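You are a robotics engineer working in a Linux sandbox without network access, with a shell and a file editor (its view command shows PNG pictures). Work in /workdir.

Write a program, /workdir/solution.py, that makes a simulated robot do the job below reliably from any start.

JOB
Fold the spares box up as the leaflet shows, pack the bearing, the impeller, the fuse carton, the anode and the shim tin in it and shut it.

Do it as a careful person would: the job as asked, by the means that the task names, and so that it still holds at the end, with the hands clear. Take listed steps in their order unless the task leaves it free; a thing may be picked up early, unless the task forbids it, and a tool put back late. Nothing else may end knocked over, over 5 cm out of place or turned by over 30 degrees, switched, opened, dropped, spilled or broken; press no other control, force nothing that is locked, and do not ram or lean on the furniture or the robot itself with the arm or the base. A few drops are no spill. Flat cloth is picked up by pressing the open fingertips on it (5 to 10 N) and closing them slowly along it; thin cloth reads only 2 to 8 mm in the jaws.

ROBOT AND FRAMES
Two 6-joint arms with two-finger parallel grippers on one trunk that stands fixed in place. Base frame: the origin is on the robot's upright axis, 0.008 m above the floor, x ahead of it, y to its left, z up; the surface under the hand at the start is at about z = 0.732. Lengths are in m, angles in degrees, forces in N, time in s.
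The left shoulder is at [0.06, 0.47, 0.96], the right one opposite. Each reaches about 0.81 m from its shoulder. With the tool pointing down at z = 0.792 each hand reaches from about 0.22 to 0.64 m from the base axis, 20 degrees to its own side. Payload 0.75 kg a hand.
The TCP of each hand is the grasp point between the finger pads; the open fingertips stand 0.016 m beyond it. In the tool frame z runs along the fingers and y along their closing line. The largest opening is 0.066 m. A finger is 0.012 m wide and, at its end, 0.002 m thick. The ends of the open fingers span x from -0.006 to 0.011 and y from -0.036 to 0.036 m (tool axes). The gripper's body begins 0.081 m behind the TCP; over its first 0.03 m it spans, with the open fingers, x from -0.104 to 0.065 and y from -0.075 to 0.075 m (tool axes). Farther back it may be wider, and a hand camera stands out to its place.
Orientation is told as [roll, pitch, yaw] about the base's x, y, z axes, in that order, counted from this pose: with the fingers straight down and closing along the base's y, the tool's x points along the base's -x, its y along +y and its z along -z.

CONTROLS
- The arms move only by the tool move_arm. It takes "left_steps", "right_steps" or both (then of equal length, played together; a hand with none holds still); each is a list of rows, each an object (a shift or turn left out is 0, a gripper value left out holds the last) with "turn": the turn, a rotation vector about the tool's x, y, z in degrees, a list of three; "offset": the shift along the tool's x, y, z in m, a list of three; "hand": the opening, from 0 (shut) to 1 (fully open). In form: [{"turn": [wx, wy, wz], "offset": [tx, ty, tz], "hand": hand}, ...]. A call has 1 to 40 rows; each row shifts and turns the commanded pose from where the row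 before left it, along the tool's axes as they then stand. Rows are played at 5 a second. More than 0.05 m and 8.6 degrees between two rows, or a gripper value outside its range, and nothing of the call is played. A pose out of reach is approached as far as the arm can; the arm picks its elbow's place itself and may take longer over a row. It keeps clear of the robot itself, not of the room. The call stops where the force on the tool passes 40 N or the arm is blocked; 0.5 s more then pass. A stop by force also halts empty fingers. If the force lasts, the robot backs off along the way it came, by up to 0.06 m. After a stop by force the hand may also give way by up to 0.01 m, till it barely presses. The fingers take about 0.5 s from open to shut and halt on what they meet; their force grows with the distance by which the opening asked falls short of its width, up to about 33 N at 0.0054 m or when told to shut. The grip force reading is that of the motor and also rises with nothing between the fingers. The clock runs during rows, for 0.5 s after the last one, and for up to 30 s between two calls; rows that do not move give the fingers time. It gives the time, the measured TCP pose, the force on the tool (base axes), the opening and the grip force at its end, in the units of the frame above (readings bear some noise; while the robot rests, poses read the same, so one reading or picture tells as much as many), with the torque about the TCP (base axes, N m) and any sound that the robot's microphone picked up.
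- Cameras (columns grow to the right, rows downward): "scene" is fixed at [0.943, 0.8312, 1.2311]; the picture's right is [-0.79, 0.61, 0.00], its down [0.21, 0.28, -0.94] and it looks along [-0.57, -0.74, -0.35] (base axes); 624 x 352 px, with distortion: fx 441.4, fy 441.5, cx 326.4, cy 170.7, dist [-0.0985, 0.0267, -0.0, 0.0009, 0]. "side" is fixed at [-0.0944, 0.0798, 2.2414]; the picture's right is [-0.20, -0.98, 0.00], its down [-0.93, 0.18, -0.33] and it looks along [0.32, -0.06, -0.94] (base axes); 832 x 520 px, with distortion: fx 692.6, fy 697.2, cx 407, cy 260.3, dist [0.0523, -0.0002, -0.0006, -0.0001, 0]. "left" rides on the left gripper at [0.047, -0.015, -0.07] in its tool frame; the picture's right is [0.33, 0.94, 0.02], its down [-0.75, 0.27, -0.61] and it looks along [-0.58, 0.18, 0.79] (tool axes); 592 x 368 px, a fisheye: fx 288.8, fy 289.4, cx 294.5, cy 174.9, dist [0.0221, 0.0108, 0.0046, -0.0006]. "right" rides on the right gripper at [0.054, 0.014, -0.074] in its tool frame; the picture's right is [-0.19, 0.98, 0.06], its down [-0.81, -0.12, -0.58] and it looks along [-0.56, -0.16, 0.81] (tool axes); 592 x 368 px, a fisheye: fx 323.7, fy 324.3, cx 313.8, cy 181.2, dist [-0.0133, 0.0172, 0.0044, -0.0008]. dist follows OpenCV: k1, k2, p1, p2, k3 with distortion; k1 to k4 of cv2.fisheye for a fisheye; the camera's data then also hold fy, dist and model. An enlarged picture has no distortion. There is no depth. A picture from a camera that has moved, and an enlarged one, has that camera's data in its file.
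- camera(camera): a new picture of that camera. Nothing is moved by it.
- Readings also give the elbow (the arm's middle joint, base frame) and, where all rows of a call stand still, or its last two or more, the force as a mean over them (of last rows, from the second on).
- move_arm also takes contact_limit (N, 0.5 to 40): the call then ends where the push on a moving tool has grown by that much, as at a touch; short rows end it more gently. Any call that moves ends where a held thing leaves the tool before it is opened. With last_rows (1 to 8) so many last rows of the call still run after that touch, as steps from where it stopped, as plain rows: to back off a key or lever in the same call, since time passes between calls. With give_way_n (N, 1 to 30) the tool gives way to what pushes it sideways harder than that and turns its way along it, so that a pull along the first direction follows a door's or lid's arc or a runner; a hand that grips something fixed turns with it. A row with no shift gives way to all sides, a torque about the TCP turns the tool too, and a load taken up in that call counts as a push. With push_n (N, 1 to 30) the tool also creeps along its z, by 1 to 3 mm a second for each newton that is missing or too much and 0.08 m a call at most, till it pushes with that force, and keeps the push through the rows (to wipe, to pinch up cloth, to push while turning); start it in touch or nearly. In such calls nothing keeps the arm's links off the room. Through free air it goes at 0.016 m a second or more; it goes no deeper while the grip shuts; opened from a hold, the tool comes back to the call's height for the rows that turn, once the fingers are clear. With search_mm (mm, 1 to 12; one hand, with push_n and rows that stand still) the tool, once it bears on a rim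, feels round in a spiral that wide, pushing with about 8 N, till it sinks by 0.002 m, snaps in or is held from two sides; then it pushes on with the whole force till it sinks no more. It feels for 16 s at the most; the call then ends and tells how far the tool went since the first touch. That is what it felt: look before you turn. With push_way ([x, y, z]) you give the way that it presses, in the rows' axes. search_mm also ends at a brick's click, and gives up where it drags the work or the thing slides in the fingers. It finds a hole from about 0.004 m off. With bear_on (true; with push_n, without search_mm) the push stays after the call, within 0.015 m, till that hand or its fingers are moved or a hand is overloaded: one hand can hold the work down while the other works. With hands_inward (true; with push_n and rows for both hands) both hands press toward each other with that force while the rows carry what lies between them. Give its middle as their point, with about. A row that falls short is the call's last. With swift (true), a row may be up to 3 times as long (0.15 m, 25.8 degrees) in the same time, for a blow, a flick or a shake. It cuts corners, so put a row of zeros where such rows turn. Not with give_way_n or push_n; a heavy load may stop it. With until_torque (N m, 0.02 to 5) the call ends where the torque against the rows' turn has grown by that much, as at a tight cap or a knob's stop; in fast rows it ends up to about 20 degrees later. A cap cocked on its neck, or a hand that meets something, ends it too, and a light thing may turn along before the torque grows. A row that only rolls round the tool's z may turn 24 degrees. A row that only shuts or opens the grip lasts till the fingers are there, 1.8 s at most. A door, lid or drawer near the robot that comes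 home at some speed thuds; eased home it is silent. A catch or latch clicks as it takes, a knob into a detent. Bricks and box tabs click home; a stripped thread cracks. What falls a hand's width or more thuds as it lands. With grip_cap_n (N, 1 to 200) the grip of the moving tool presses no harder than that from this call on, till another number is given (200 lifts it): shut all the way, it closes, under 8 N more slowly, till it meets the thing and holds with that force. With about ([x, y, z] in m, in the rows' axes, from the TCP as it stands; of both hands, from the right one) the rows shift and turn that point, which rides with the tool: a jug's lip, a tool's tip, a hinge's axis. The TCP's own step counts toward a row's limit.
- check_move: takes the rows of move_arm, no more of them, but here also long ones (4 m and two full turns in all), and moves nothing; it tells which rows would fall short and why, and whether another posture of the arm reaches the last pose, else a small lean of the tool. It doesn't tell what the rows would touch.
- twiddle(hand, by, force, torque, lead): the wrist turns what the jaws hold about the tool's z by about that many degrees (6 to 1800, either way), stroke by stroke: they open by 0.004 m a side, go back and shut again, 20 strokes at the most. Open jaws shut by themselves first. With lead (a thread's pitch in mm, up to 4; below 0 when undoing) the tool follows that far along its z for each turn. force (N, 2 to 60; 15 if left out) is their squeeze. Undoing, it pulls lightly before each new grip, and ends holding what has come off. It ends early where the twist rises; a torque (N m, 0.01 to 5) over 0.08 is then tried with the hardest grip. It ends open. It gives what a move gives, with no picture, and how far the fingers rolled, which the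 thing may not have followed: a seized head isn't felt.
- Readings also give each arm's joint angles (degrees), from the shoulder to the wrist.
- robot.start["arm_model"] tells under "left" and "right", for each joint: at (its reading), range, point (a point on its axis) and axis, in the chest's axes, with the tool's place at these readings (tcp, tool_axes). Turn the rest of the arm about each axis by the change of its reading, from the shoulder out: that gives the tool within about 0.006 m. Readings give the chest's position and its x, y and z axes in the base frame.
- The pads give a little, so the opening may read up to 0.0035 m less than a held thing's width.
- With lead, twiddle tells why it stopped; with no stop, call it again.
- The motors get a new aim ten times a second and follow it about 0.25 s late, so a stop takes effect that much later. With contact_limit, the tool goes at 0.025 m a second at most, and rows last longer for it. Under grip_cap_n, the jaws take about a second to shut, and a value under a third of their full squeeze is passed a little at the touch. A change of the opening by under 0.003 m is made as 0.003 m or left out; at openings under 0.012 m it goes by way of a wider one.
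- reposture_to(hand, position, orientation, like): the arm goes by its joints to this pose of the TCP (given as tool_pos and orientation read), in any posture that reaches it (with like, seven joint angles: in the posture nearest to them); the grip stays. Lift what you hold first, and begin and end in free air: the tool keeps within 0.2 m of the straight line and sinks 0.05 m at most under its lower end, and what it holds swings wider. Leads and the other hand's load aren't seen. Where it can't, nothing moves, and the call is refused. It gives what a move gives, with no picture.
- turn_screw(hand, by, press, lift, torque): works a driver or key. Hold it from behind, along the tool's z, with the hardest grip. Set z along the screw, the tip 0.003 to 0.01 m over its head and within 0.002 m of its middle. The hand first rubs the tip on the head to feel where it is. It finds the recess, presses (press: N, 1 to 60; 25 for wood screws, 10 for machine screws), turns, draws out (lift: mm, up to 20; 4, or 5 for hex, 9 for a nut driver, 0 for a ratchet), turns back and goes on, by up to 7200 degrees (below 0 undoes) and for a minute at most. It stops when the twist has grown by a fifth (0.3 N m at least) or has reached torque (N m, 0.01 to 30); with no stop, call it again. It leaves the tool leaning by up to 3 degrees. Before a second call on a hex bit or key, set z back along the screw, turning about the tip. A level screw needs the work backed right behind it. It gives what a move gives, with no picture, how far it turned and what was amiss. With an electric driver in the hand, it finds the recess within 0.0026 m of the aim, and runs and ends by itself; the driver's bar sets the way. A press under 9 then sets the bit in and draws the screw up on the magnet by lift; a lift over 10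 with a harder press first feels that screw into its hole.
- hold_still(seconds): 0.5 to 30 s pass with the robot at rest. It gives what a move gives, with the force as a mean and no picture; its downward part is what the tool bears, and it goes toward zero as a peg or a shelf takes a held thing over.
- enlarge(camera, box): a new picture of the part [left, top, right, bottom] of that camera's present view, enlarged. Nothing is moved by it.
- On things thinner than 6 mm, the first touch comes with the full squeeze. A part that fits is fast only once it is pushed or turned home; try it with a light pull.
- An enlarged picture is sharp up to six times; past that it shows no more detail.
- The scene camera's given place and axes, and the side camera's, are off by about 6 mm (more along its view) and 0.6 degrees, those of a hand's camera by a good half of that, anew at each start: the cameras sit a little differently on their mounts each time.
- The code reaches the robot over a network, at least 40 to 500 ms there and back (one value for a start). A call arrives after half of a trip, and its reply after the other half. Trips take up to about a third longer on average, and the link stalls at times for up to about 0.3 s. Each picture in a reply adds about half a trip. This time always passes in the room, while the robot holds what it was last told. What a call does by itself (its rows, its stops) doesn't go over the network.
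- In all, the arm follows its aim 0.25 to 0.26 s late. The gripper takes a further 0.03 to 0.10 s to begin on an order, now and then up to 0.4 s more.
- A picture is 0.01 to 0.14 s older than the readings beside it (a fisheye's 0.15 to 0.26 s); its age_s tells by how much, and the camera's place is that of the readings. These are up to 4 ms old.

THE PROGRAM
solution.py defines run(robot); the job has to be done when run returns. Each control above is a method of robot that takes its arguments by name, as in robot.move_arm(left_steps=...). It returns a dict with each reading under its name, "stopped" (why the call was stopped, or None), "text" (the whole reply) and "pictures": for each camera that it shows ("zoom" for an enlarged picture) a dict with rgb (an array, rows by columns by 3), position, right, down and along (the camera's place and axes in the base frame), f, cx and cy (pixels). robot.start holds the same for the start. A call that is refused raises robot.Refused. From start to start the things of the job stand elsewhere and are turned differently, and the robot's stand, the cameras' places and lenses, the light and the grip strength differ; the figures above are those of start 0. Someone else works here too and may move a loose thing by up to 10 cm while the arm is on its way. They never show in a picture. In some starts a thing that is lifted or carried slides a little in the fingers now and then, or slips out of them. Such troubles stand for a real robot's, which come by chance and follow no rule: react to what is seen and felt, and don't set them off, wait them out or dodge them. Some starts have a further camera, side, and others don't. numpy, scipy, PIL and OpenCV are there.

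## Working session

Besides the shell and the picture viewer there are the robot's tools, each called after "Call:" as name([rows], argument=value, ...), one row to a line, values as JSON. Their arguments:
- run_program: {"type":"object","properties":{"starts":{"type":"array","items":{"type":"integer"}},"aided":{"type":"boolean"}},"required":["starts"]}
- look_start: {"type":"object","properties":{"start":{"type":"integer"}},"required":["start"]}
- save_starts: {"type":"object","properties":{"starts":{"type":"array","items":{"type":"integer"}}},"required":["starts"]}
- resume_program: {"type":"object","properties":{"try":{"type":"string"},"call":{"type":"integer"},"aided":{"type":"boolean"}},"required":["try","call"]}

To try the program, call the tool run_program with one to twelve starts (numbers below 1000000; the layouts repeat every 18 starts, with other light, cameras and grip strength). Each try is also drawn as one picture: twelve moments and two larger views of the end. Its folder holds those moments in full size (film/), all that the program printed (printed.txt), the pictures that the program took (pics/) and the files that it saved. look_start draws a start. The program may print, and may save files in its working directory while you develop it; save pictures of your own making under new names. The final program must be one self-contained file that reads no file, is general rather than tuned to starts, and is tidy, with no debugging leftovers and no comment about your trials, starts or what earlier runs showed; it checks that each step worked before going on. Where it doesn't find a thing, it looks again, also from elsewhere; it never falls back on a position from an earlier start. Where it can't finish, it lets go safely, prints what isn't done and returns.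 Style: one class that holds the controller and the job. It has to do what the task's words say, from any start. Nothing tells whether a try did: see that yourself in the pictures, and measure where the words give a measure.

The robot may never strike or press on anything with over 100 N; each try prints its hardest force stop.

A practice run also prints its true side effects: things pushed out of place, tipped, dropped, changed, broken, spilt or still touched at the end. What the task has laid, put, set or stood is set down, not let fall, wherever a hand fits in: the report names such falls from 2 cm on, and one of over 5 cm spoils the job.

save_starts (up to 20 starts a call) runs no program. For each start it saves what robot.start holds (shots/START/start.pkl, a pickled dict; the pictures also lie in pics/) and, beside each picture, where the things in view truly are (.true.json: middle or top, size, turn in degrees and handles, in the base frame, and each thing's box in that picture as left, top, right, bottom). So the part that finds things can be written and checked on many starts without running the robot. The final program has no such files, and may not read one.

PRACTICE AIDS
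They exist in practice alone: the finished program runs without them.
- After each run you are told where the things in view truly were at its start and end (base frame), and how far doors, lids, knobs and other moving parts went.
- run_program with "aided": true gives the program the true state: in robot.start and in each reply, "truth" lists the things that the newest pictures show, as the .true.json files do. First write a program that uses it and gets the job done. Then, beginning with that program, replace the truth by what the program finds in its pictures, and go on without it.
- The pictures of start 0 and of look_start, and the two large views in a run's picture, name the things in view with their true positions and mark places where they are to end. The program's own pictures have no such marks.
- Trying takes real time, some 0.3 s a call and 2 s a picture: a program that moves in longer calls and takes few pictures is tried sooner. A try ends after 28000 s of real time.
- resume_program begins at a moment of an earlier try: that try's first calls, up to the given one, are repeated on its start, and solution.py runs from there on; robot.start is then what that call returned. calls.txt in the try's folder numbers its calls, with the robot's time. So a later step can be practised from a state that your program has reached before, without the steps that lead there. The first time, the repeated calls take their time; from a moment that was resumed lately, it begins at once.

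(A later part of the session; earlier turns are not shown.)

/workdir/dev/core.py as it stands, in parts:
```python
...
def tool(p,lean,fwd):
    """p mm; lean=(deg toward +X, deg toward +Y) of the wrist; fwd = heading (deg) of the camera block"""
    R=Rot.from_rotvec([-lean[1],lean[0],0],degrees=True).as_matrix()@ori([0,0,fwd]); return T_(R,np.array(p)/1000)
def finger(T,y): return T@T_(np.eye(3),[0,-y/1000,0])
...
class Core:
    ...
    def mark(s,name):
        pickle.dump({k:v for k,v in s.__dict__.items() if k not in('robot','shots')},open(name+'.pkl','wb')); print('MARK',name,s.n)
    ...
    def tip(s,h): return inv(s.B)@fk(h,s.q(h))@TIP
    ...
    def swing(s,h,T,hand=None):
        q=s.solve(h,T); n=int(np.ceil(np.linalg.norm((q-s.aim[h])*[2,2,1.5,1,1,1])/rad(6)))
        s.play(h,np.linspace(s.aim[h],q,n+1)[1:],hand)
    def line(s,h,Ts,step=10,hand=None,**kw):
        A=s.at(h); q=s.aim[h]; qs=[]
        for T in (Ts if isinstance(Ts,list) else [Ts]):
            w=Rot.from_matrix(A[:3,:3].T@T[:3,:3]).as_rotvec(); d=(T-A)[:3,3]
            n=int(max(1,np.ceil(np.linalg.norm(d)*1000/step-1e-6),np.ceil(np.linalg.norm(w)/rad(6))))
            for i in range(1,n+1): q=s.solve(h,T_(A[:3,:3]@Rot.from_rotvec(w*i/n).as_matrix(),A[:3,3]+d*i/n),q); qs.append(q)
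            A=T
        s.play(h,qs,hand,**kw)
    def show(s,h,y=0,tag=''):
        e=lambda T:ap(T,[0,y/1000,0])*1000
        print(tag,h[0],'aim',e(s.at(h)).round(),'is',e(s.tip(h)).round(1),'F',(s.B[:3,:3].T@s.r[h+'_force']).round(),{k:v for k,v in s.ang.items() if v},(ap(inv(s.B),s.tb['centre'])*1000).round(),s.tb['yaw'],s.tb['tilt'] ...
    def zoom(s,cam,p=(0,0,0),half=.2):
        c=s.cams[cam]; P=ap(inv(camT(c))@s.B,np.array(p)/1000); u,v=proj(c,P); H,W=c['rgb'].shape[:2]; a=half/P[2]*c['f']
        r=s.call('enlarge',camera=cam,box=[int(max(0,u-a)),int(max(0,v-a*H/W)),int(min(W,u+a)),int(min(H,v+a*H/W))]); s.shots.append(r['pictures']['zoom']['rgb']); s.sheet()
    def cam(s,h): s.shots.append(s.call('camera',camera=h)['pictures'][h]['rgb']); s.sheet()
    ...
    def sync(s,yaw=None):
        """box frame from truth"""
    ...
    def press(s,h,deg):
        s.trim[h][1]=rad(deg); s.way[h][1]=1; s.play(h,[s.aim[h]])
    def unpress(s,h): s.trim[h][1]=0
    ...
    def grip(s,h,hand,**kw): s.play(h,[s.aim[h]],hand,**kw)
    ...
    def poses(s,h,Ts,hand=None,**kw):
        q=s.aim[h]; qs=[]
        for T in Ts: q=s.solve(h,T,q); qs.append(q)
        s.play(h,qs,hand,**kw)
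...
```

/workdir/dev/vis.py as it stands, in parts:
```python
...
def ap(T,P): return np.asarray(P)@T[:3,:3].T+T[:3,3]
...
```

Call:
resume_program(try="028_start9", call=118, aided=true)

```text
start 9: the program ran to its end; ended at 253 s after 25 calls; force stops 0; side effects: sb box is still touched; picture: runs/031_start9/film.png
truly, at the start (base frame, m): spares box middle [0.381, -0.103, 0.743], turned 21.0 degrees; bearing middle [0.384, -0.399, 0.752], turned 77.0 degrees; spares box inside top [0.38, -0.101, 0.744], turned 21.0 degrees; impeller middle [0.495, -0.364, 0.752], turned 123.0 degrees; fuse carton middle [0.675, -0.428, 0.751], turned -122.0 degrees; anode middle [0.54, 0.221, 0.751], turned 127.0 degrees; shim tin middle [0.339, 0.292, 0.752], turned -120.0 degrees; spares box lid middle [0.308, 0.091, 0.743], turned to 0.0 degrees (shut 90.0, open 0.0); spares box back wall middle [0.343, -0.003, 0.743], turned to -0.0 degrees (shut 90.0, open 0.0); spares box inner wall middle [0.438, -0.254, 0.743], turned to -0.0 degrees (shut 90.0, open 0.0); spares box right lid wing middle [0.411, 0.133, 0.743], turned to 0.0 degrees (shut 90.0, open 0.0); spares box wall top middle [0.428, -0.228, 0.743], turned to -0.0 degrees (shut 90.0, open 0.0); spares box left front ear middle [0.305, -0.246, 0.743], turned to -0.0 degrees (shut 90.0, open 0.0); spares box right back ear middle [0.457, 0.039, 0.743], turned to 0.0 degrees (shut 90.0, open 0.0); spares box front wall middle [0.418, -0.202, 0.743], turned to -0.0 degrees (shut 90.0, open 0.0); spares box lid flap middle [0.274, 0.182, 0.743], turned to 0.0 degrees (shut 90.0, open 0.0)
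truly, at the end (base frame, m): spares box middle [0.375, -0.126, 0.743], turned 17.0 degrees; bearing middle [0.384, -0.399, 0.752], turned 77.0 degrees; spares box inside top [0.374, -0.124, 0.744], turned 17.0 degrees; impeller middle [0.495, -0.364, 0.752], turned 123.0 degrees; fuse carton middle [0.675, -0.428, 0.751], turned -122.0 degrees; anode middle [0.54, 0.221, 0.751], turned 127.0 degrees; shim tin middle [0.339, 0.292, 0.752], turned -120.0 degrees; spares box back wall middle [0.344, -0.024, 0.743], turned to 0.0 degrees (shut 90.0, open 0.0); spares box inner wall middle [0.411, -0.245, 0.808], turned to 13.2 degrees (shut 90.0, open 0.0); spares box wall top middle [0.409, -0.238, 0.782], turned to 16.0 degrees (shut 90.0, open 0.0); spares box right back ear middle [0.445, 0.006, 0.766], turned to -1.2 degrees (shut 90.0, open 0.0); spares box left back ear middle [0.239, -0.058, 0.765], turned to -17.6 degrees (shut 90.0, open 0.0); spares box lid middle [0.315, 0.073, 0.743], turned to -0.0 degrees (shut 90.0, open 0.0); spares box front wall middle [0.403, -0.22, 0.761], turned to 46.6 degrees (shut 90.0, open 0.0); spares box left side middle [0.277, -0.155, 0.767], turned to 76.7 degrees (shut 90.0, open 0.0); spares box right side middle [0.476, -0.095, 0.766], turned to 68.8 degrees (shut 90.0, open 0.0)
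truly, parts that move: spares box lid turns from 90 (shut) to 0 (open) degrees: 0 at the start, -0.1 to 0 on the way, -0 at the end; spares box back wall turns from 90 (shut) to 0 (open) degrees: -0 at the start, -0 to 2.4 on the way, 0 at the end; spares box inner wall turns from 90 (shut) to 0 (open) degrees: -0 at the start, -1.1 to 31.1 on the way, 13.2 at the end; spares box right lid wing turns from 90 (shut) to 0 (open) degrees: 0 at the start, 0 to 0 on the way, 0 at the end; spares box wall top turns from 90 (shut) to 0 (open) degrees: -0 at the start, -0 to 29.1 on the way, 16 at the end; spares box left front ear turns from 90 (shut) to 0 (open) degrees: -0 at the start, -0 to 118.5 on the way, 118.5 at the end; spares box right back ear turns from 90 (shut) to 0 (open) degrees: 0 at the start, -1.2 to 0 on the way, -1.2 at the end; spares box front wall turns from 90 (shut) to 0 (open) degrees: -0 at the start, -2.7 to 94.9 on the way, 46.6 at the end
p fw-1 wt6 iw-1 lfe87 rfe73 :None w58 N0 P25 @-0,-0,16 | 
 r aim [  -0. -134.    4.] is [  -2.3 -133.5    0.6] F [-12.  -4.  25.] {'iw': -1, 'wt': 6, 'fw': -1, 'rfe': 73, 'lfe': 87, 'rbe': -1, 'lbe': -18} [-0. -0.  1.] 16.0 0
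c fw-3 wt5 iw-1 lfe87 rfe73 :None w50 N10 P25 @1,-1,16 | 
21 fw0 wt17 iw9 lfe87 rfe73 :None w49 N10 P26 @1,-1,17 | 
38 fw0 wt27 iw17 lfe87 rfe73 :None w49 N10 P26 @1,-1,17 | 
50 fw0 wt27 iw31 lfe87 rfe73 :None w48 N10 P25 @1,-1,17 | 
off fw0 wt9 iw10 lfe87 rfe73 :None w55 N0 P-8 @-0,-2,17 | 
MARK a 129
20 fw0 wt26 iw25 lfe87 rfe73 :None w39 N0 P-2 @0,-4,17 | 
50 fw32 wt29 iw21 lfe87 rfe73 :None w39 N0 P-9 @0,-4,17 tilt2 | 
80 fw66 wt28 iw20 lfe87 rfe79 :None w39 N0 P-7 @1,-5,17 | 
95 fw81 wt27 iw20 lfe87 rfe86 :None w39 N0 P4 @1,-5,17 | 
110 fw95 wt27 iw20 lfe118 rfe108 :None w39 N0 P4 @1,-5,17 | 
off fw47 wt16 iw13 ls77 rs69 :None w39 N0 P-8 @1,-6,17 | 
MARK b 143
```

```bash
cd /workdir && cat > solution.py <<'E'
import sys; sys.path.insert(0,'/workdir/dev')
from core import *
sin=lambda a:np.sin(rad(a)); cos=lambda a:np.cos(rad(a))
U=lambda a:np.array([-cos(a),sin(a)])
def link(fw,c2,d,r): return np.array([-81.8,0])+48.8*U(fw)+6.8*U(fw+c2)+r*U(d)
def run(robot):
    s=Core(robot,'/workdir/runs/031_start9/b.pkl'); h='right'
    def rec(a): print(a,*[f"{k}{s.ang[k]}" for k in('fw','wt','iw','lfe','rfe','ls','rs') if k in s.ang],end=' '); s.rec('',h,'x'); print()
    G=lambda p,l:tool([-20,*p],[-12,l],0)
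    s.line(h,G(link(47,16,76,75),-14),hand=.6); s.line(h,G(link(47,16,76,18),-14),step=15); s.grip(h,0,grip_cap_n=200); rec('grip')
    for ts in((.1,.2,.3,.4,.5),(.6,.7,.8,.9,1)):
        s.line(h,[G(link(47-29*min(1,1.5*t),16+15*min(1,2*t),76+55*t,18),-14+60*t) for t in ts]); rec(ts[-1])
    s.line(h,G(link(42,17,97,18),7)); s.grip(h,.6); rec('open'); s.line(h,G(link(42,17,97,70),7),step=20); s.sync(); s.mark('a')
    def Q(fw,c2,d,l):
        b=link(fw,0,0,0)-6.8*U(fw)-1.5*U(fw+90)
        a=link(fw,c2,d,35)-1.5*U(d+90); w=(a-b)@[cos(l),-sin(l)]
        return finger(tool([0,*a],[0,l],0),w/2),w/66
    K=np.array([(45,17,100,-20),(62,28,145,-20),(74,36,178,-20),(82,45,205,-15),(86,65,232,-8),(88,80,253,-3),(90,90,270,0)])
    s.line(h,[finger(tool([0,-140,120],[0,-20],0),22),finger(tool([0,-135,75],[0,-20],0),22)],step=20,hand=44/66)
    for k in K[:3]: s.line(h,finger(tool([0,*(link(*k[:3],35)-1.5*U(k[2]+90))],[0,-20],0),22)); rec(k)
    for a,b in zip(K[2:],K[3:]):
        L=[Q(*k) for k in np.linspace(a,b,4)[1:]]; s.poses(h,[l[0] for l in L],[l[1] for l in L]); rec(b)
    s.grip(h,0); rec('shut'); s.cam(h); s.mark('b'); s.grip(h,.5); rec('open'); s.line(h,tool([0,-78,100],[0,0],0),step=20); rec('off'); s.cam(h); s.mark('c')
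E
python3 dev/dry.py
```

```text
dry ok
```

Call:
resume_program(try="031_start9", call=143, aided=true)

```text
start 9: the program ran to its end; ended at 280 s after 22 calls; force stops 3, the hardest at 46 N; side effects: none; picture: runs/032_start9/film.png
truly, at the start (base frame, m): spares box middle [0.381, -0.103, 0.743], turned 21.0 degrees; bearing middle [0.384, -0.399, 0.752], turned 77.0 degrees; spares box inside top [0.38, -0.101, 0.744], turned 21.0 degrees; impeller middle [0.495, -0.364, 0.752], turned 123.0 degrees; fuse carton middle [0.675, -0.428, 0.751], turned -122.0 degrees; anode middle [0.54, 0.221, 0.751], turned 127.0 degrees; shim tin middle [0.339, 0.292, 0.752], turned -120.0 degrees; spares box lid middle [0.308, 0.091, 0.743], turned to 0.0 degrees (shut 90.0, open 0.0); spares box back wall middle [0.343, -0.003, 0.743], turned to -0.0 degrees (shut 90.0, open 0.0); spares box inner wall middle [0.438, -0.254, 0.743], turned to -0.0 degrees (shut 90.0, open 0.0); spares box right lid wing middle [0.411, 0.133, 0.743], turned to 0.0 degrees (shut 90.0, open 0.0); spares box wall top middle [0.428, -0.228, 0.743], turned to -0.0 degrees (shut 90.0, open 0.0); spares box left front ear middle [0.305, -0.246, 0.743], turned to -0.0 degrees (shut 90.0, open 0.0); spares box right back ear middle [0.457, 0.039, 0.743], turned to 0.0 degrees (shut 90.0, open 0.0); spares box front wall middle [0.418, -0.202, 0.743], turned to -0.0 degrees (shut 90.0, open 0.0); spares box lid flap middle [0.274, 0.182, 0.743], turned to 0.0 degrees (shut 90.0, open 0.0)
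truly, at the end (base frame, m): spares box middle [0.372, -0.088, 0.743], turned 17.0 degrees; bearing middle [0.384, -0.399, 0.752], turned 77.0 degrees; spares box inside top [0.371, -0.086, 0.745], turned 17.0 degrees; impeller middle [0.495, -0.364, 0.752], turned 123.0 degrees; fuse carton middle [0.675, -0.428, 0.751], turned -122.0 degrees; anode middle [0.54, 0.221, 0.751], turned 127.0 degrees; shim tin middle [0.339, 0.292, 0.752], turned -120.0 degrees; spares box inner wall middle [0.403, -0.192, 0.81], turned to 38.4 degrees (shut 90.0, open 0.0); spares box back wall middle [0.341, 0.014, 0.743], turned to -0.0 degrees (shut 90.0, open 0.0); spares box wall top middle [0.405, -0.197, 0.784], turned to 17.9 degrees (shut 90.0, open 0.0); spares box left side middle [0.274, -0.117, 0.767], turned to 77.8 degrees (shut 90.0, open 0.0); spares box front wall middle [0.4, -0.181, 0.762], turned to 50.5 degrees (shut 90.0, open 0.0); spares box right side middle [0.471, -0.058, 0.767], turned to 74.1 degrees (shut 90.0, open 0.0); spares box left back ear middle [0.236, -0.02, 0.765], turned to -17.6 degrees (shut 90.0, open 0.0); spares box left front ear middle [0.325, -0.185, 0.773], turned to 87.5 degrees (shut 90.0, open 0.0); spares box right front ear middle [0.469, -0.148, 0.774], turned to 74.7 degrees (shut 90.0, open 0.0)
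truly, parts that move: spares box lid turns from 90 (shut) to 0 (open) degrees: 0 at the start, -0.1 to 0 on the way, -0 at the end; spares box back wall turns from 90 (shut) to 0 (open) degrees: -0 at the start, -0 to 2.4 on the way, -0 at the end; spares box inner wall turns from 90 (shut) to 0 (open) degrees: -0 at the start, -1.1 to 78.4 on the way, 38.4 at the end; spares box right lid wing turns from 90 (shut) to 0 (open) degrees: 0 at the start, 0 to 0 on the way, 0 at the end; spares box wall top turns from 90 (shut) to 0 (open) degrees: -0 at the start, -0 to 38.2 on the way, 17.9 at the end; spares box left front ear turns from 90 (shut) to 0 (open) degrees: -0 at the start, -0 to 118.5 on the way, 87.5 at the end; spares box right back ear turns from 90 (shut) to 0 (open) degrees: 0 at the start, -1.2 to 0 on the way, -1.2 at the end; spares box front wall turns from 90 (shut) to 0 (open) degrees: -0 at the start, -2.7 to 94.9 on the way, 50.5 at the end
grip fw46 wt16 iw13 lfe88 rfe73 :None w2 N33 P5 @0,-0,17 | 
0.5 fw25 wt38 iw40 lfe88 rfe73 :None w2 N32 P6 @0,-0,17 | 
1 fw19 wt37 iw78 lfe88 rfe73 :None w2 N34 P7 @0,-0,17 | 
open fw40 wt18 iw38 lfe88 rfe73 :None w40 N0 P-5 @0,-0,17 | 
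MARK a 152
[ 45  17 100 -20] fw45 wt18 iw40 lfe88 rfe73 :None w44 N0 P3 @0,-0,17 | 
[ 62  28 145 -20] fw68 wt23 iw50 lfe88 rfe80 :None w44 N0 P5 @0,-0,17 | 
[ 74  36 178 -20] fw87 wt25 iw54 lfe94 rfe108 :None w44 N2 P10 @0,-0,17 | 
[ 82  45 205 -15] fw93 wt26 iw56 lfe102 rfe118 :None w35 N2 P30 @0,-0,17 | 
STOP stopped in row 3 (right hand): the force on the tool passed its limit at 46 N (the readings are from after the stop); the commanded pose is now the measured one []
[ 86  65 232  -8] fw92 wt25 iw55 lfe101 rfe114 :None w44 N0 P2 @2,1,17 | 
STOP stopped in row 3 (right hand): the force on the tool passed its limit at 40 N (the readings are from after the stop); the commanded pose is now the measured one []
[ 88  80 253  -3] fw91 wt28 iw57 lfe113 rfe112 ls77 :None w23 N1 P4 @8,9,17 | 
STOP stopped in row 3 (right hand): the force on the tool passed its limit at 44 N (the readings are from after the stop); the commanded pose is now the measured one []
[ 90  90 270   0] fw93 wt27 iw56 lfe110 rfe111 ls78 :None w23 N0 P3 @9,10,17 | 
shut fw82 wt29 iw62 lfe93 rfe97 ls78 :None w0 N23 P2 @9,11,17 | 
MARK b 162
open fw87 wt27 iw57 lfe94 rfe97 ls78 :None w33 N0 P-0 @10,20,17 | 
off fw50 wt18 iw38 lfe88 rfe75 ls78 rs74 :None w33 N0 P-8 @8,37,17 | 
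MARK c 165
```

```bash
cd /workdir && cat > solution.py <<'E'
import sys; sys.path.insert(0,'/workdir/dev')
from core import *
sin=lambda a:np.sin(rad(a)); cos=lambda a:np.cos(rad(a))
U=lambda a:np.array([-cos(a),sin(a)])
def link(fw,c2,d,r): return np.array([-81.8,0])+48.8*U(fw)+6.8*U(fw+c2)+r*U(d)
def run(robot):
    s=Core(robot,'/workdir/runs/032_start9/a.pkl'); h='right'
    def rec(a): print(a,*[f"{k}{s.ang[k]}" for k in('fw','wt','iw','lfe','rfe','ls','rs') if k in s.ang],end=' '); s.rec('',h,'x'); print()
    H=lambda z,x=96:tool([x,25,z],[-2,38],-90)
    s.unpress('left'); s.line('left',tool([0,90,90],[0,32],90),step=20); s.swing('left',H(90,104)); s.sync(); s.line('left',[H(50,104),H(28)])
    s.grip('left',0,grip_cap_n=200); s.press('left',1.2); rec('hold'); s.show('left')
    pt=lambda fw,c2,d:link(fw,c2,d,35)-1.5*U(d+90)
    P=lambda p,w,lx=-16,ly=-12,f=-90,x=-66:finger(tool([x,p[0]-5*abs(sin(f)),p[1]],[lx,ly],f),w/2)
    s.swing(h,P((-150,110),56),hand=56/66); s.line(h,P((-140,75),56),step=20)
    for k in((45,18,103),(62,24,140),(76,28,168),(80,30,178)): s.line(h,P(pt(*k),56)); rec(k)
    ws=[50,44,38,33]; s.poses(h,[P(pt(80,30,178),w) for w in ws],[w/66 for w in ws]); rec('pull'); s.zoom('scene'); s.cam(h)
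    for k in((82,38,198),(84,55,219)): s.line(h,P(pt(*k),33),step=5); rec(k)
    s.mark('a'); p=pt(84,55,219); ws=[40,48,56,64]; s.poses(h,[P(p,w,-16+(w-33)/4) for w in ws],[w/66 for w in ws]); rec('rel')
    s.poses(h,[P(p,64,f/11,-10,f) for f in range(-84,1,6)]); rec('turn')
    def Q(fw,c2,d,l,more=0):
        b=link(fw,0,0,0)-6.8*U(fw)-1.5*U(fw+90); a=pt(fw,c2,d); w=min(64,(a-b)[0]+more)
        return P(a,w,0,l,0),w/66
    K=np.array([(84,55,219,-10,24),(85,57,222,-8,0),(87,70,240,-5,0),(88,80,255,-3,0),(90,90,270,0,0)])
    for a,b in zip(K,K[1:]):
        L=[Q(*k) for k in np.linspace(a,b,4)[1:]]; s.poses(h,[l[0] for l in L],[l[1] for l in L]); rec(b)
    s.grip(h,0); rec('shut'); s.cam(h); s.mark('b'); s.grip(h,.5); rec('open'); s.line(h,tool([-66,-78,100],[0,0],0),step=20); rec('off'); s.cam(h); s.mark('c')
E
python3 dev/dry.py
```

```text
dry ok
```

Call:
resume_program(try="032_start9", call=152, aided=true)

```text
start 9: the program ran to its end; ended at 307 s after 28 calls; force stops 4, the hardest at 48 N; side effects: sb box right side is still touched; picture: runs/033_start9/film.png
truly, at the start (base frame, m): spares box middle [0.381, -0.103, 0.743], turned 21.0 degrees; bearing middle [0.384, -0.399, 0.752], turned 77.0 degrees; spares box inside top [0.38, -0.101, 0.744], turned 21.0 degrees; impeller middle [0.495, -0.364, 0.752], turned 123.0 degrees; fuse carton middle [0.675, -0.428, 0.751], turned -122.0 degrees; anode middle [0.54, 0.221, 0.751], turned 127.0 degrees; shim tin middle [0.339, 0.292, 0.752], turned -120.0 degrees; spares box lid middle [0.308, 0.091, 0.743], turned to 0.0 degrees (shut 90.0, open 0.0); spares box back wall middle [0.343, -0.003, 0.743], turned to -0.0 degrees (shut 90.0, open 0.0); spares box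 inner wall middle [0.438, -0.254, 0.743], turned to -0.0 degrees (shut 90.0, open 0.0); spares box right lid wing middle [0.411, 0.133, 0.743], turned to 0.0 degrees (shut 90.0, open 0.0); spares box wall top middle [0.428, -0.228, 0.743], turned to -0.0 degrees (shut 90.0, open 0.0); spares box left front ear middle [0.305, -0.246, 0.743], turned to -0.0 degrees (shut 90.0, open 0.0); spares box right back ear middle [0.457, 0.039, 0.743], turned to 0.0 degrees (shut 90.0, open 0.0); spares box front wall middle [0.418, -0.202, 0.743], turned to -0.0 degrees (shut 90.0, open 0.0); spares box lid flap middle [0.274, 0.182, 0.743], turned to 0.0 degrees (shut 90.0, open 0.0)
truly, at the end (base frame, m): spares box middle [0.408, -0.12, 0.743], turned 26.0 degrees; bearing middle [0.384, -0.399, 0.752], turned 77.0 degrees; spares box inside top [0.408, -0.119, 0.744], turned 26.0 degrees; impeller middle [0.495, -0.364, 0.752], turned 123.0 degrees; fuse carton middle [0.675, -0.428, 0.751], turned -122.0 degrees; anode middle [0.54, 0.221, 0.751], turned 127.0 degrees; shim tin middle [0.339, 0.292, 0.752], turned -120.0 degrees; spares box right side middle [0.496, -0.078, 0.768], turned to 88.2 degrees (shut 90.0, open 0.0); spares box right back ear middle [0.451, 0.018, 0.767], turned to -1.2 degrees (shut 90.0, open 0.0); spares box left front ear middle [0.377, -0.223, 0.773], turned to 87.5 degrees (shut 90.0, open 0.0); spares box left side middle [0.317, -0.164, 0.767], turned to 77.8 degrees (shut 90.0, open 0.0); spares box right front ear middle [0.505, -0.163, 0.768], turned to 85.8 degrees (shut 90.0, open 0.0); spares box inner wall middle [0.455, -0.218, 0.81], turned to 38.4 degrees (shut 90.0, open 0.0); spares box back wall middle [0.362, -0.024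, 0.743], turned to 0.0 degrees (shut 90.0, open 0.0); spares box wall top middle [0.458, -0.223, 0.784], turned to 17.8 degrees (shut 90.0, open 0.0); spares box front wall middle [0.451, -0.208, 0.762], turned to 50.4 degrees (shut 90.0, open 0.0)
truly, parts that move: spares box lid turns from 90 (shut) to 0 (open) degrees: 0 at the start, 0 to 0 on the way, 0 at the end; spares box back wall turns from 90 (shut) to 0 (open) degrees: -0 at the start, -0 to -0 on the way, 0 at the end; spares box inner wall turns from 90 (shut) to 0 (open) degrees: -0 at the start, -0 to 78.4 on the way, 38.4 at the end; spares box right lid wing turns from 90 (shut) to 0 (open) degrees: 0 at the start, 0 to 0 on the way, 0 at the end; spares box wall top turns from 90 (shut) to 0 (open) degrees: -0 at the start, -0 to 38.2 on the way, 17.8 at the end; spares box left front ear turns from 90 (shut) to 0 (open) degrees: -0 at the start, -0 to 105.8 on the way, 87.5 at the end; spares box right back ear turns from 90 (shut) to 0 (open) degrees: 0 at the start, -1.2 to 0 on the way, -1.2 at the end; spares box front wall turns from 90 (shut) to 0 (open) degrees: -0 at the start, -0 to 92.1 on the way, 50.4 at the end
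87 rfe87 ls77 rs90 :None w40 N0 P-9 @-0,-2,17 | 
 l aim [96. 25. 28.] is [94.1 23.7 26.9] F [-3.  8. 13.] {'rs': 90, 'iw': 38, 'rbe': -1, 'wt': 18, 'fw': 37, 'lfe': 87, 'rfe': 87, 'ls': 77} [-0. -2.  0.] 17.0 0
(45, 18, 103) fw47 wt18 iw38 lfe87 rfe88 ls77 rs91 :None w56 N0 P4 @-0,-2,17 | 
(62, 24, 140) fw73 wt19 iw41 lfe87 rfe89 ls77 rs91 :None w56 N0 P4 @-0,-2,17 | 
(76, 28, 168) fw84 wt25 iw53 lfe88 rfe89 ls77 rs91 :None w56 N1 P7 @-0,-2,17 | 
(80, 30, 178) fw90 wt25 iw54 lfe98 rfe90 ls78 rs91 :None w56 N0 P10 @-0,-2,17 | 
pull fw90 wt28 iw57 lfe91 rfe90 ls84 rs91 :None w32 N0 P7 @-0,-2,17 | 
(82, 38, 198) fw88 wt28 iw57 lfe90 rfe90 ls92 rs91 :None w33 N0 P38 @1,-3,17 | 
STOP stopped in row 2 (right hand): the force on the tool passed its limit at 43 N (the readings are from after the stop); the commanded pose is now the measured one []
(84, 55, 219) fw88 wt28 iw56 lfe90 rfe90 ls92 rs91 :None w33 N1 P2 @2,-2,17 | 
MARK a 169
STOP stopped in row 3 (right hand): the force on the tool passed its limit at 48 N (the readings are from after the stop); the commanded pose is now the measured one []
rel fw79 wt26 iw56 lfe89 rfe89 ls92 rs91 :None w55 N0 P5 @2,-2,17 | 
STOP stopped in row 14 (right hand): the arm was blocked; the commanded pose is now the measured one []
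turn fw92 wt24 iw66 lfe106 rfe138 ls79 rs89 :None w49 N1 P2 @8,-18,27 | 
STOP stopped in row 5 (right hand): the arm was blocked; the commanded pose is now the measured one []
[ 85  57 222  -8   0] fw91 wt20 iw70 lfe104 rfe100 ls78 rs89 :None w51 N4 P5 @18,-20,30 | 
STOP stopped in row 6 (right hand): the arm was blocked; the commanded pose is now the measured one []
[ 87  70 240  -5   0] fw91 wt25 iw64 lfe105 rfe99 ls79 rs88 :None w28 N4 P5 @29,-18,31 | 
STOP stopped in row 4 (right hand): the force on the tool passed its limit at 40 N (the readings are from after the stop); the commanded pose is now the measured one []
[ 88  80 255  -3   0] fw90 wt24 iw66 lfe104 rfe90 ls78 rs89 :None w20 N6 P3 @34,-14,30 | 
STOP stopped in row 3 (right hand): the force on the tool passed its limit at 40 N (the readings are from after the stop); the commanded pose is now the measured one []
[ 90  90 270   0   0] fw90 wt20 iw71 lfe103 rfe90 ls78 rs88 :None w25 N0 P6 @36,-14,31 | 
shut fw85 wt24 iw69 lfe97 rfe89 ls78 rs89 :None w6 N32 P-1 @38,-12,30 | 
MARK b 177
open fw83 wt26 iw67 lfe95 rfe89 ls78 rs88 :None w34 N0 P1 @37,-11,29 | 
off fw50 wt18 iw38 lfe88 rfe86 ls78 rs88 :None w34 N0 P-8 @34,-5,26 | 
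MARK c 180
```

View /workdir/runs/033_start9/sheet.png

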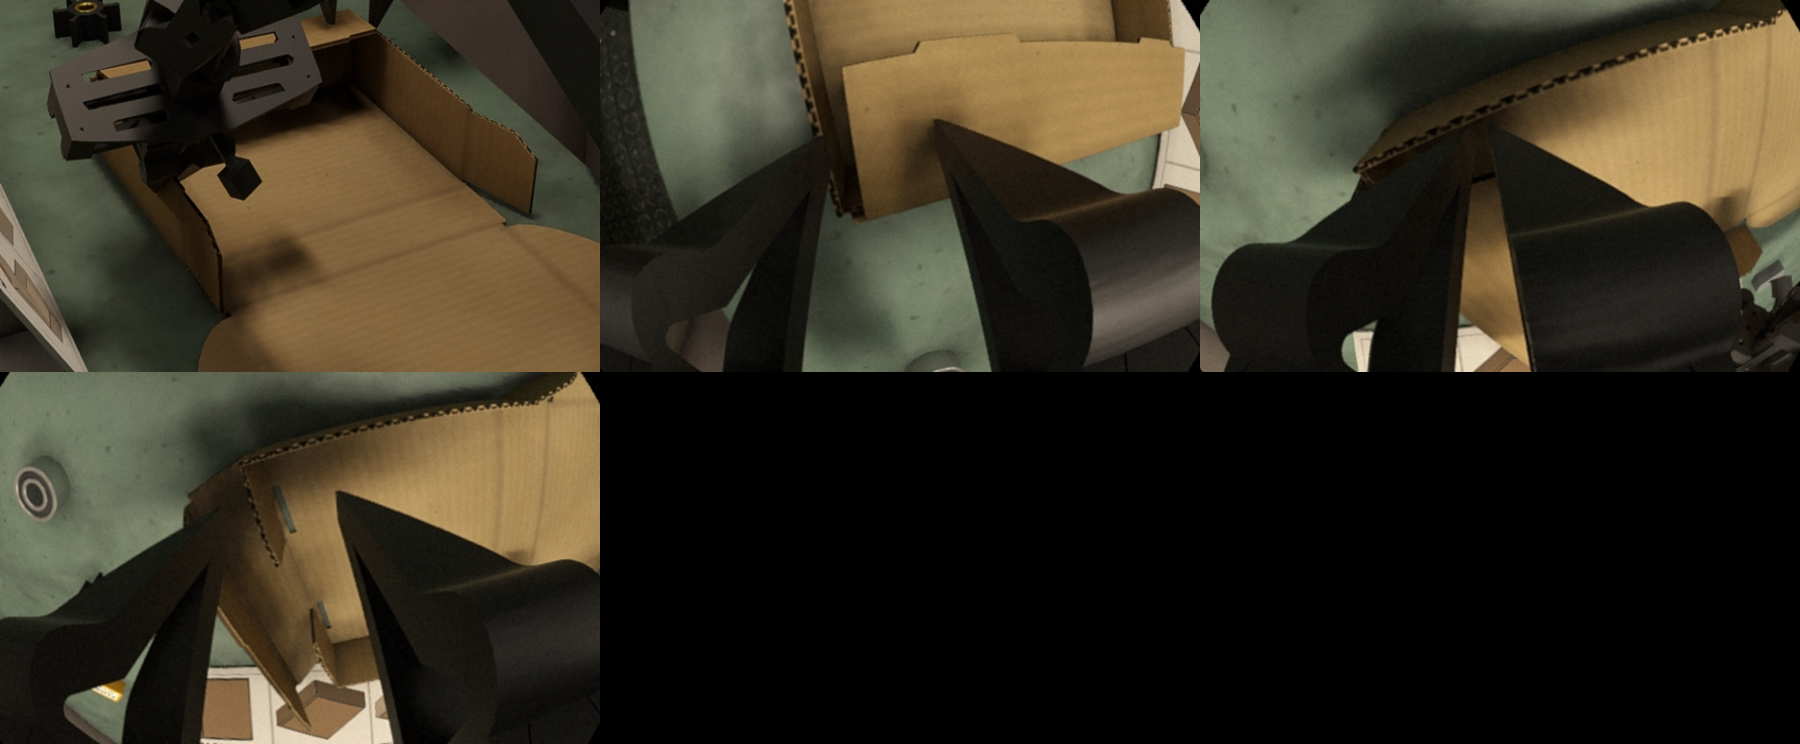

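```bash
cd /workdir && cat > solution.py <<'E'
import sys; sys.path.insert(0,'/workdir/dev')
from core import *
sin=lambda a:np.sin(rad(a)); cos=lambda a:np.cos(rad(a))
def run(robot):
    s=Core(robot,'/workdir/runs/032_start9/a.pkl'); h='right'
    def rec(a): print(a,(ap(s.tip(h),[0,s.r[h+'_opening']/2,0])*1000).round()[1:],*[f"{k}{s.ang[k]}" for k in('fw','wt','iw','lfe','rfe','ls','rs') if k in s.ang],end=' '); s.rec('',h,'x'); print()
    P=lambda y,z,w,l:finger(tool([0,y,z],[-8,l],0),w/2)
    s.line(h,[P(-140,120,66,-12),P(-130,84,66,-12)],step=20,hand=1)
    K=np.array([(-130,84,66,-12),(-70,86,66,-12),(-35,68,66,-12),(-40,57,66,-12),(-45,48,60,-12),(-48,40,46,-10),(-52,31,36,-8),(-60,22,27,-5),(-68,16,18,-2),(-73,13,10,0)])
    for a,b in zip(K,K[1:]):
        L=np.linspace(a,b,2+int(np.hypot(*(a-b)[:2])/6))[1:]; s.poses(h,[P(*k) for k in L],list(L[:,2]/66)); rec(b[:2])
        if s.r['stopped']: s.cam(h); return
    s.grip(h,0); rec('shut'); s.cam(h); s.mark('b'); s.grip(h,.5); rec('open'); s.line(h,tool([0,-78,100],[-8,0],0),step=20); rec('off'); s.cam(h); s.mark('c')
E
python3 dev/dry.py
```

```text
dry ok
```

Call:
resume_program(try="032_start9", call=152, aided=true)

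```text
start 9: the program ran to its end; ended at 277 s after 8 calls; force stops 1, the hardest at 40 N; side effects: sb box is still touched; sb box inner is still touched; picture: runs/034_start9/film.png
truly, at the start (base frame, m): spares box middle [0.381, -0.103, 0.743], turned 21.0 degrees; bearing middle [0.384, -0.399, 0.752], turned 77.0 degrees; spares box inside top [0.38, -0.101, 0.744], turned 21.0 degrees; impeller middle [0.495, -0.364, 0.752], turned 123.0 degrees; fuse carton middle [0.675, -0.428, 0.751], turned -122.0 degrees; anode middle [0.54, 0.221, 0.751], turned 127.0 degrees; shim tin middle [0.339, 0.292, 0.752], turned -120.0 degrees; spares box lid middle [0.308, 0.091, 0.743], turned to 0.0 degrees (shut 90.0, open 0.0); spares box back wall middle [0.343, -0.003, 0.743], turned to -0.0 degrees (shut 90.0, open 0.0); spares box inner wall middle [0.438, -0.254, 0.743], turned to -0.0 degrees (shut 90.0, open 0.0); spares box right lid wing middle [0.411, 0.133, 0.743], turned to 0.0 degrees (shut 90.0, open 0.0); spares box wall top middle [0.428, -0.228, 0.743], turned to -0.0 degrees (shut 90.0, open 0.0); spares box left front ear middle [0.305, -0.246, 0.743], turned to -0.0 degrees (shut 90.0, open 0.0); spares box right back ear middle [0.457, 0.039, 0.743], turned to 0.0 degrees (shut 90.0, open 0.0); spares box front wall middle [0.418, -0.202, 0.743], turned to -0.0 degrees (shut 90.0, open 0.0); spares box lid flap middle [0.274, 0.182, 0.743], turned to 0.0 degrees (shut 90.0, open 0.0)
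truly, at the end (base frame, m): spares box middle [0.375, -0.126, 0.743], turned 17.0 degrees; bearing middle [0.384, -0.399, 0.752], turned 77.0 degrees; spares box inside top [0.375, -0.125, 0.744], turned 17.0 degrees; impeller middle [0.495, -0.364, 0.752], turned 123.0 degrees; fuse carton middle [0.675, -0.428, 0.751], turned -122.0 degrees; anode middle [0.54, 0.221, 0.751], turned 127.0 degrees; shim tin middle [0.339, 0.292, 0.752], turned -120.0 degrees; spares box inner wall middle [0.391, -0.177, 0.799], turned to 64.4 degrees (shut 90.0, open 0.0); spares box wall top middle [0.398, -0.201, 0.795], turned to 21.1 degrees (shut 90.0, open 0.0); spares box back wall middle [0.344, -0.024, 0.743], turned to 0.0 degrees (shut 90.0, open 0.0); spares box front wall middle [0.399, -0.203, 0.768], turned to 92.0 degrees (shut 90.0, open 0.0); spares box right front ear middle [0.468, -0.167, 0.773], turned to 115.2 degrees (shut 90.0, open 0.0); spares box left front ear middle [0.327, -0.218, 0.773], turned to 98.6 degrees (shut 90.0, open 0.0); spares box right back ear middle [0.443, 0.005, 0.767], turned to -1.2 degrees (shut 90.0, open 0.0); spares box left back ear middle [0.24, -0.058, 0.765], turned to -17.6 degrees (shut 90.0, open 0.0); spares box right side middle [0.473, -0.096, 0.767], turned to 76.2 degrees (shut 90.0, open 0.0)
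truly, parts that move: spares box lid turns from 90 (shut) to 0 (open) degrees: 0 at the start, 0 to 0 on the way, -0 at the end; spares box back wall turns from 90 (shut) to 0 (open) degrees: -0 at the start, -0 to -0 on the way, 0 at the end; spares box inner wall turns from 90 (shut) to 0 (open) degrees: -0 at the start, -0 to 64.6 on the way, 64.4 at the end; spares box right lid wing turns from 90 (shut) to 0 (open) degrees: 0 at the start, 0 to 0 on the way, 0 at the end; spares box wall top turns from 90 (shut) to 0 (open) degrees: -0 at the start, -0 to 22.5 on the way, 21.1 at the end; spares box left front ear turns from 90 (shut) to 0 (open) degrees: -0 at the start, -0 to 98.6 on the way, 98.6 at the end; spares box right back ear turns from 90 (shut) to 0 (open) degrees: 0 at the start, -1.2 to 0 on the way, -1.2 at the end; spares box front wall turns from 90 (shut) to 0 (open) degrees: -0 at the start, -0 to 92.1 on the way, 92 at the end
[-70  86] [-72.  85.] fw70 wt20 iw44 lfe88 rfe81 :None w66 N0 P1 @0,-0,17 | 
[-35  68] [-37.  70.] fw91 wt22 iw50 lfe97 rfe109 :None w66 N0 P6 @0,-0,17 | 
[-40  57] [-35.  66.] fw92 wt22 iw54 lfe98 rfe111 :None w66 N1 P15 @0,-0,17 | 
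[-45  48] [-35.  63.] fw92 wt21 iw58 lfe99 rfe112 :None w62 N4 P21 @0,-0,17 | 
[-48  40] [-35.  61.] fw92 wt20 iw62 lfe98 rfe114 :None w47 N4 P26 @0,-0,17 | 
STOP stopped in row 2 (right hand): the force on the tool passed its limit at 40 N (the readings are from after the stop); the commanded pose is now the measured one []
[-52  31] [-43.  59.] fw92 wt21 iw65 lfe99 rfe115 rs76 :None w37 N5 P1 @0,-0,17 |
```

```bash
cd /workdir && cat > solution.py <<'E'
import sys; sys.path.insert(0,'/workdir/dev')
from core import *
sin=lambda a:np.sin(rad(a)); cos=lambda a:np.cos(rad(a))
def run(robot):
    s=Core(robot,'/workdir/runs/032_start9/a.pkl'); h='right'
    def rec(a): print(a,(ap(s.tip(h),[0,s.r[h+'_opening']/2,0])*1000).round(),*[f"{k}{s.ang[k]}" for k in('fw','wt','iw','lfe','rfe','ls','rs') if k in s.ang],end=' '); s.rec('',h,'x'); print()
    H=lambda z,x=97:tool([x,25,z],[0,38],-90)
    s.unpress('left'); s.line('left',tool([0,90,90],[0,32],90),step=20); s.swing('left',H(90,104)); s.sync(); s.line('left',[H(50,104),H(28)])
    s.grip('left',0,grip_cap_n=200); s.press('left',1.2)
    P=lambda y,z,w,lx,ly,f:finger(tool([-64,y,z],[lx,ly],f),w/2)
    K=np.array([(-140,84,58,-16,-12,-90),(-75,86,58,-16,-12,-90),(-40,68,58,-16,-8,-90),(-38,57,58,-16,-5,-90),(-38,56,36,-16,-5,-90),(-38,48,34,-16,-5,-90),(-40,38,34,-16,-5,-90),(-46,27,34,-16,-5,-90),(-46,27,64,-6,-5,-90),(-50,27,64,0,-6,0),(-52,26,34,0,-6,0),(-60,20,25,0,-5,0),(-68,16,17,0,-2,0),(-73,13,10,0,0,0)])
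    s.swing(h,P(-150,115,*K[0,2:]),hand=58/66); s.line(h,P(*K[0]),step=20); s.mark('a')
    for a,b in zip(K,K[1:]):
        L=np.linspace(a,b,2+int(np.abs(a-b).max()/6))[1:]; s.poses(h,[P(*k) for k in L],list(L[:,2]/66)); rec(b[:3])
        if s.r['stopped']: s.cam(h); return
    s.grip(h,0); rec('shut'); s.cam(h); s.mark('b'); s.grip(h,.5); rec('open'); s.line(h,tool([-66,-78,100],[0,0],0),step=20); rec('off'); s.cam(h); s.mark('c')
E
python3 dev/dry.py
```

```text
dry ok
```

Call:
resume_program(try="032_start9", call=152, aided=true)

```text
start 9: the program ran to its end; ended at 297 s after 17 calls; force stops 1, the hardest at 46 N; side effects: sb box inner is still touched; sb box right side is still touched; picture: runs/035_start9/film.png
truly, at the start (base frame, m): spares box middle [0.381, -0.103, 0.743], turned 21.0 degrees; bearing middle [0.384, -0.399, 0.752], turned 77.0 degrees; spares box inside top [0.38, -0.101, 0.744], turned 21.0 degrees; impeller middle [0.495, -0.364, 0.752], turned 123.0 degrees; fuse carton middle [0.675, -0.428, 0.751], turned -122.0 degrees; anode middle [0.54, 0.221, 0.751], turned 127.0 degrees; shim tin middle [0.339, 0.292, 0.752], turned -120.0 degrees; spares box lid middle [0.308, 0.091, 0.743], turned to 0.0 degrees (shut 90.0, open 0.0); spares box back wall middle [0.343, -0.003, 0.743], turned to -0.0 degrees (shut 90.0, open 0.0); spares box inner wall middle [0.438, -0.254, 0.743], turned to -0.0 degrees (shut 90.0, open 0.0); spares box right lid wing middle [0.411, 0.133, 0.743], turned to 0.0 degrees (shut 90.0, open 0.0); spares box wall top middle [0.428, -0.228, 0.743], turned to -0.0 degrees (shut 90.0, open 0.0); spares box left front ear middle [0.305, -0.246, 0.743], turned to -0.0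 degrees (shut 90.0, open 0.0); spares box right back ear middle [0.457, 0.039, 0.743], turned to 0.0 degrees (shut 90.0, open 0.0); spares box front wall middle [0.418, -0.202, 0.743], turned to -0.0 degrees (shut 90.0, open 0.0); spares box lid flap middle [0.274, 0.182, 0.743], turned to 0.0 degrees (shut 90.0, open 0.0)
truly, at the end (base frame, m): spares box middle [0.375, -0.128, 0.743], turned 17.0 degrees; bearing middle [0.384, -0.399, 0.752], turned 77.0 degrees; spares box inside top [0.375, -0.126, 0.744], turned 17.0 degrees; impeller middle [0.495, -0.364, 0.752], turned 123.0 degrees; fuse carton middle [0.675, -0.428, 0.751], turned -122.0 degrees; anode middle [0.54, 0.221, 0.751], turned 127.0 degrees; shim tin middle [0.339, 0.292, 0.752], turned -120.0 degrees; spares box right side middle [0.468, -0.099, 0.768], turned to 89.1 degrees (shut 90.0, open 0.0); spares box left front ear middle [0.33, -0.221, 0.771], turned to 94.8 degrees (shut 90.0, open 0.0); spares box left side middle [0.28, -0.157, 0.767], turned to 82.4 degrees (shut 90.0, open 0.0); spares box right back ear middle [0.437, 0.002, 0.767], turned to -1.2 degrees (shut 90.0, open 0.0); spares box inner wall middle [0.393, -0.183, 0.794], turned to 75.7 degrees (shut 90.0, open 0.0); spares box wall top middle [0.4, -0.207, 0.795], turned to 29.1 degrees (shut 90.0, open 0.0); spares box front wall middle [0.4, -0.207, 0.768], turned to 85.8 degrees (shut 90.0, open 0.0); spares box right front ear middle [0.463, -0.183, 0.768], turned to 89.3 degrees (shut 90.0, open 0.0); spares box back wall middle [0.344, -0.026, 0.743], turned to 0.0 degrees (shut 90.0, open 0.0)
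truly, parts that move: spares box lid turns from 90 (shut) to 0 (open) degrees: 0 at the start, 0 to 0 on the way, 0 at the end; spares box back wall turns from 90 (shut) to 0 (open) degrees: -0 at the start, -0 to -0 on the way, 0 at the end; spares box inner wall turns from 90 (shut) to 0 (open) degrees: -0 at the start, -0 to 76.9 on the way, 75.7 at the end; spares box right lid wing turns from 90 (shut) to 0 (open) degrees: 0 at the start, 0 to 0 on the way, 0 at the end; spares box wall top turns from 90 (shut) to 0 (open) degrees: -0 at the start, -0 to 29.1 on the way, 29.1 at the end; spares box left front ear turns from 90 (shut) to 0 (open) degrees: -0 at the start, -0 to 95.7 on the way, 94.8 at the end; spares box right back ear turns from 90 (shut) to 0 (open) degrees: 0 at the start, -1.2 to 0 on the way, -1.2 at the end; spares box front wall turns from 90 (shut) to 0 (open) degrees: -0 at the start, -0 to 86.4 on the way, 85.8 at the end
MARK a 160
[-75  86  58] [-63. -75.  87.] fw59 wt23 iw51 lfe87 rfe87 ls77 rs89 :None w58 N0 P1 @-0,-2,17 | 
[-40  68  58] [-63. -40.  69.] fw80 wt27 iw59 lfe87 rfe89 ls77 rs89 :None w58 N1 P3 @-0,-2,17 | 
[-38  57  58] [-62. -34.  63.] fw85 wt22 iw67 lfe93 rfe89 ls77 rs89 :None w58 N0 P8 @-0,-2,17 | 
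[-38  56  36] [-64. -34.  60.] fw85 wt24 iw69 lfe94 rfe89 ls78 rs89 :None w36 N0 P6 @-0,-2,17 | 
[-38  48  34] [-63. -36.  53.] fw84 wt28 iw74 lfe93 rfe89 ls81 rs89 :None w33 N0 P13 @-0,-2,17 | 
[-40  38  34] [-57. -34.  50.] fw86 wt29 iw75 lfe96 rfe89 ls82 rs89 :None w34 N0 P19 @-0,-2,17 | 
[-46  27  34] [-54. -34.  49.] fw86 wt29 iw77 lfe96 rfe89 ls83 rs89 :None w34 N0 P34 @-0,-2,17 | 
STOP stopped in row 2 (right hand): the force on the tool passed its limit at 46 N (the readings are from after the stop); the commanded pose is now the measured one []
[-46  27  64] [-50. -35.  50.] fw86 wt29 iw76 lfe95 rfe89 ls82 rs89 :None w38 N0 P3 @-0,-3,17 |
```

```bash
cd /workdir && cat > solution.py <<'E'
import sys; sys.path.insert(0,'/workdir/dev')
from core import *
sin=lambda a:np.sin(rad(a)); cos=lambda a:np.cos(rad(a))
def run(robot):
    s=Core(robot,'/workdir/runs/035_start9/a.pkl'); h='right'
    def rec(a): print(a,(ap(s.tip(h),[0,s.r[h+'_opening']/2,0])*1000).round(),*[f"{k}{s.ang[k]}" for k in('fw','wt','iw','lfe','rfe','ls','rs') if k in s.ang],end=' '); s.rec('',h,'x'); print()
    P=lambda y,z,w,lx,ly,f,sq:finger(tool([-57,y,z],[lx,ly],f),w/2)
    K=np.array([(-140,84,64,-20,-12,-90,0),(-75,86,64,-20,-12,-90,0),(-42,68,64,-20,-8,-90,0),(-41,52,64,-20,-5,-90,0),(-41,51,41,-20,-5,-90,5),(-42,40,41,-20,-5,-90,3),(-47,28,43,-20,-5,-90,0),(-47,28,66,-6,-5,-90,0),(-50,28,66,0,-6,0,0),(-52,26,34,0,-6,0,0),(-60,20,25,0,-5,0,0),(-68,16,17,0,-2,0,0),(-73,13,10,0,0,0,0)])
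    s.line(h,P(*K[0]),step=20,hand=64/66)
    for a,b in zip(K,K[1:]):
        L=np.linspace(a,b,2+int(np.abs(a-b).max()/6))[1:]; s.poses(h,[P(*k) for k in L],list((L[:,2]-L[:,6])/66),grip_cap_n=12 if b[6] else 200); rec(b[:3])
        if s.r['stopped']: s.cam(h); return
    s.grip(h,0); rec('shut'); s.cam(h); s.mark('b'); s.grip(h,.5); rec('open'); s.line(h,tool([-66,-78,100],[0,0],0),step=20); rec('off'); s.cam(h); s.mark('c')
E
python3 dev/dry.py
```

```text
dry ok
```

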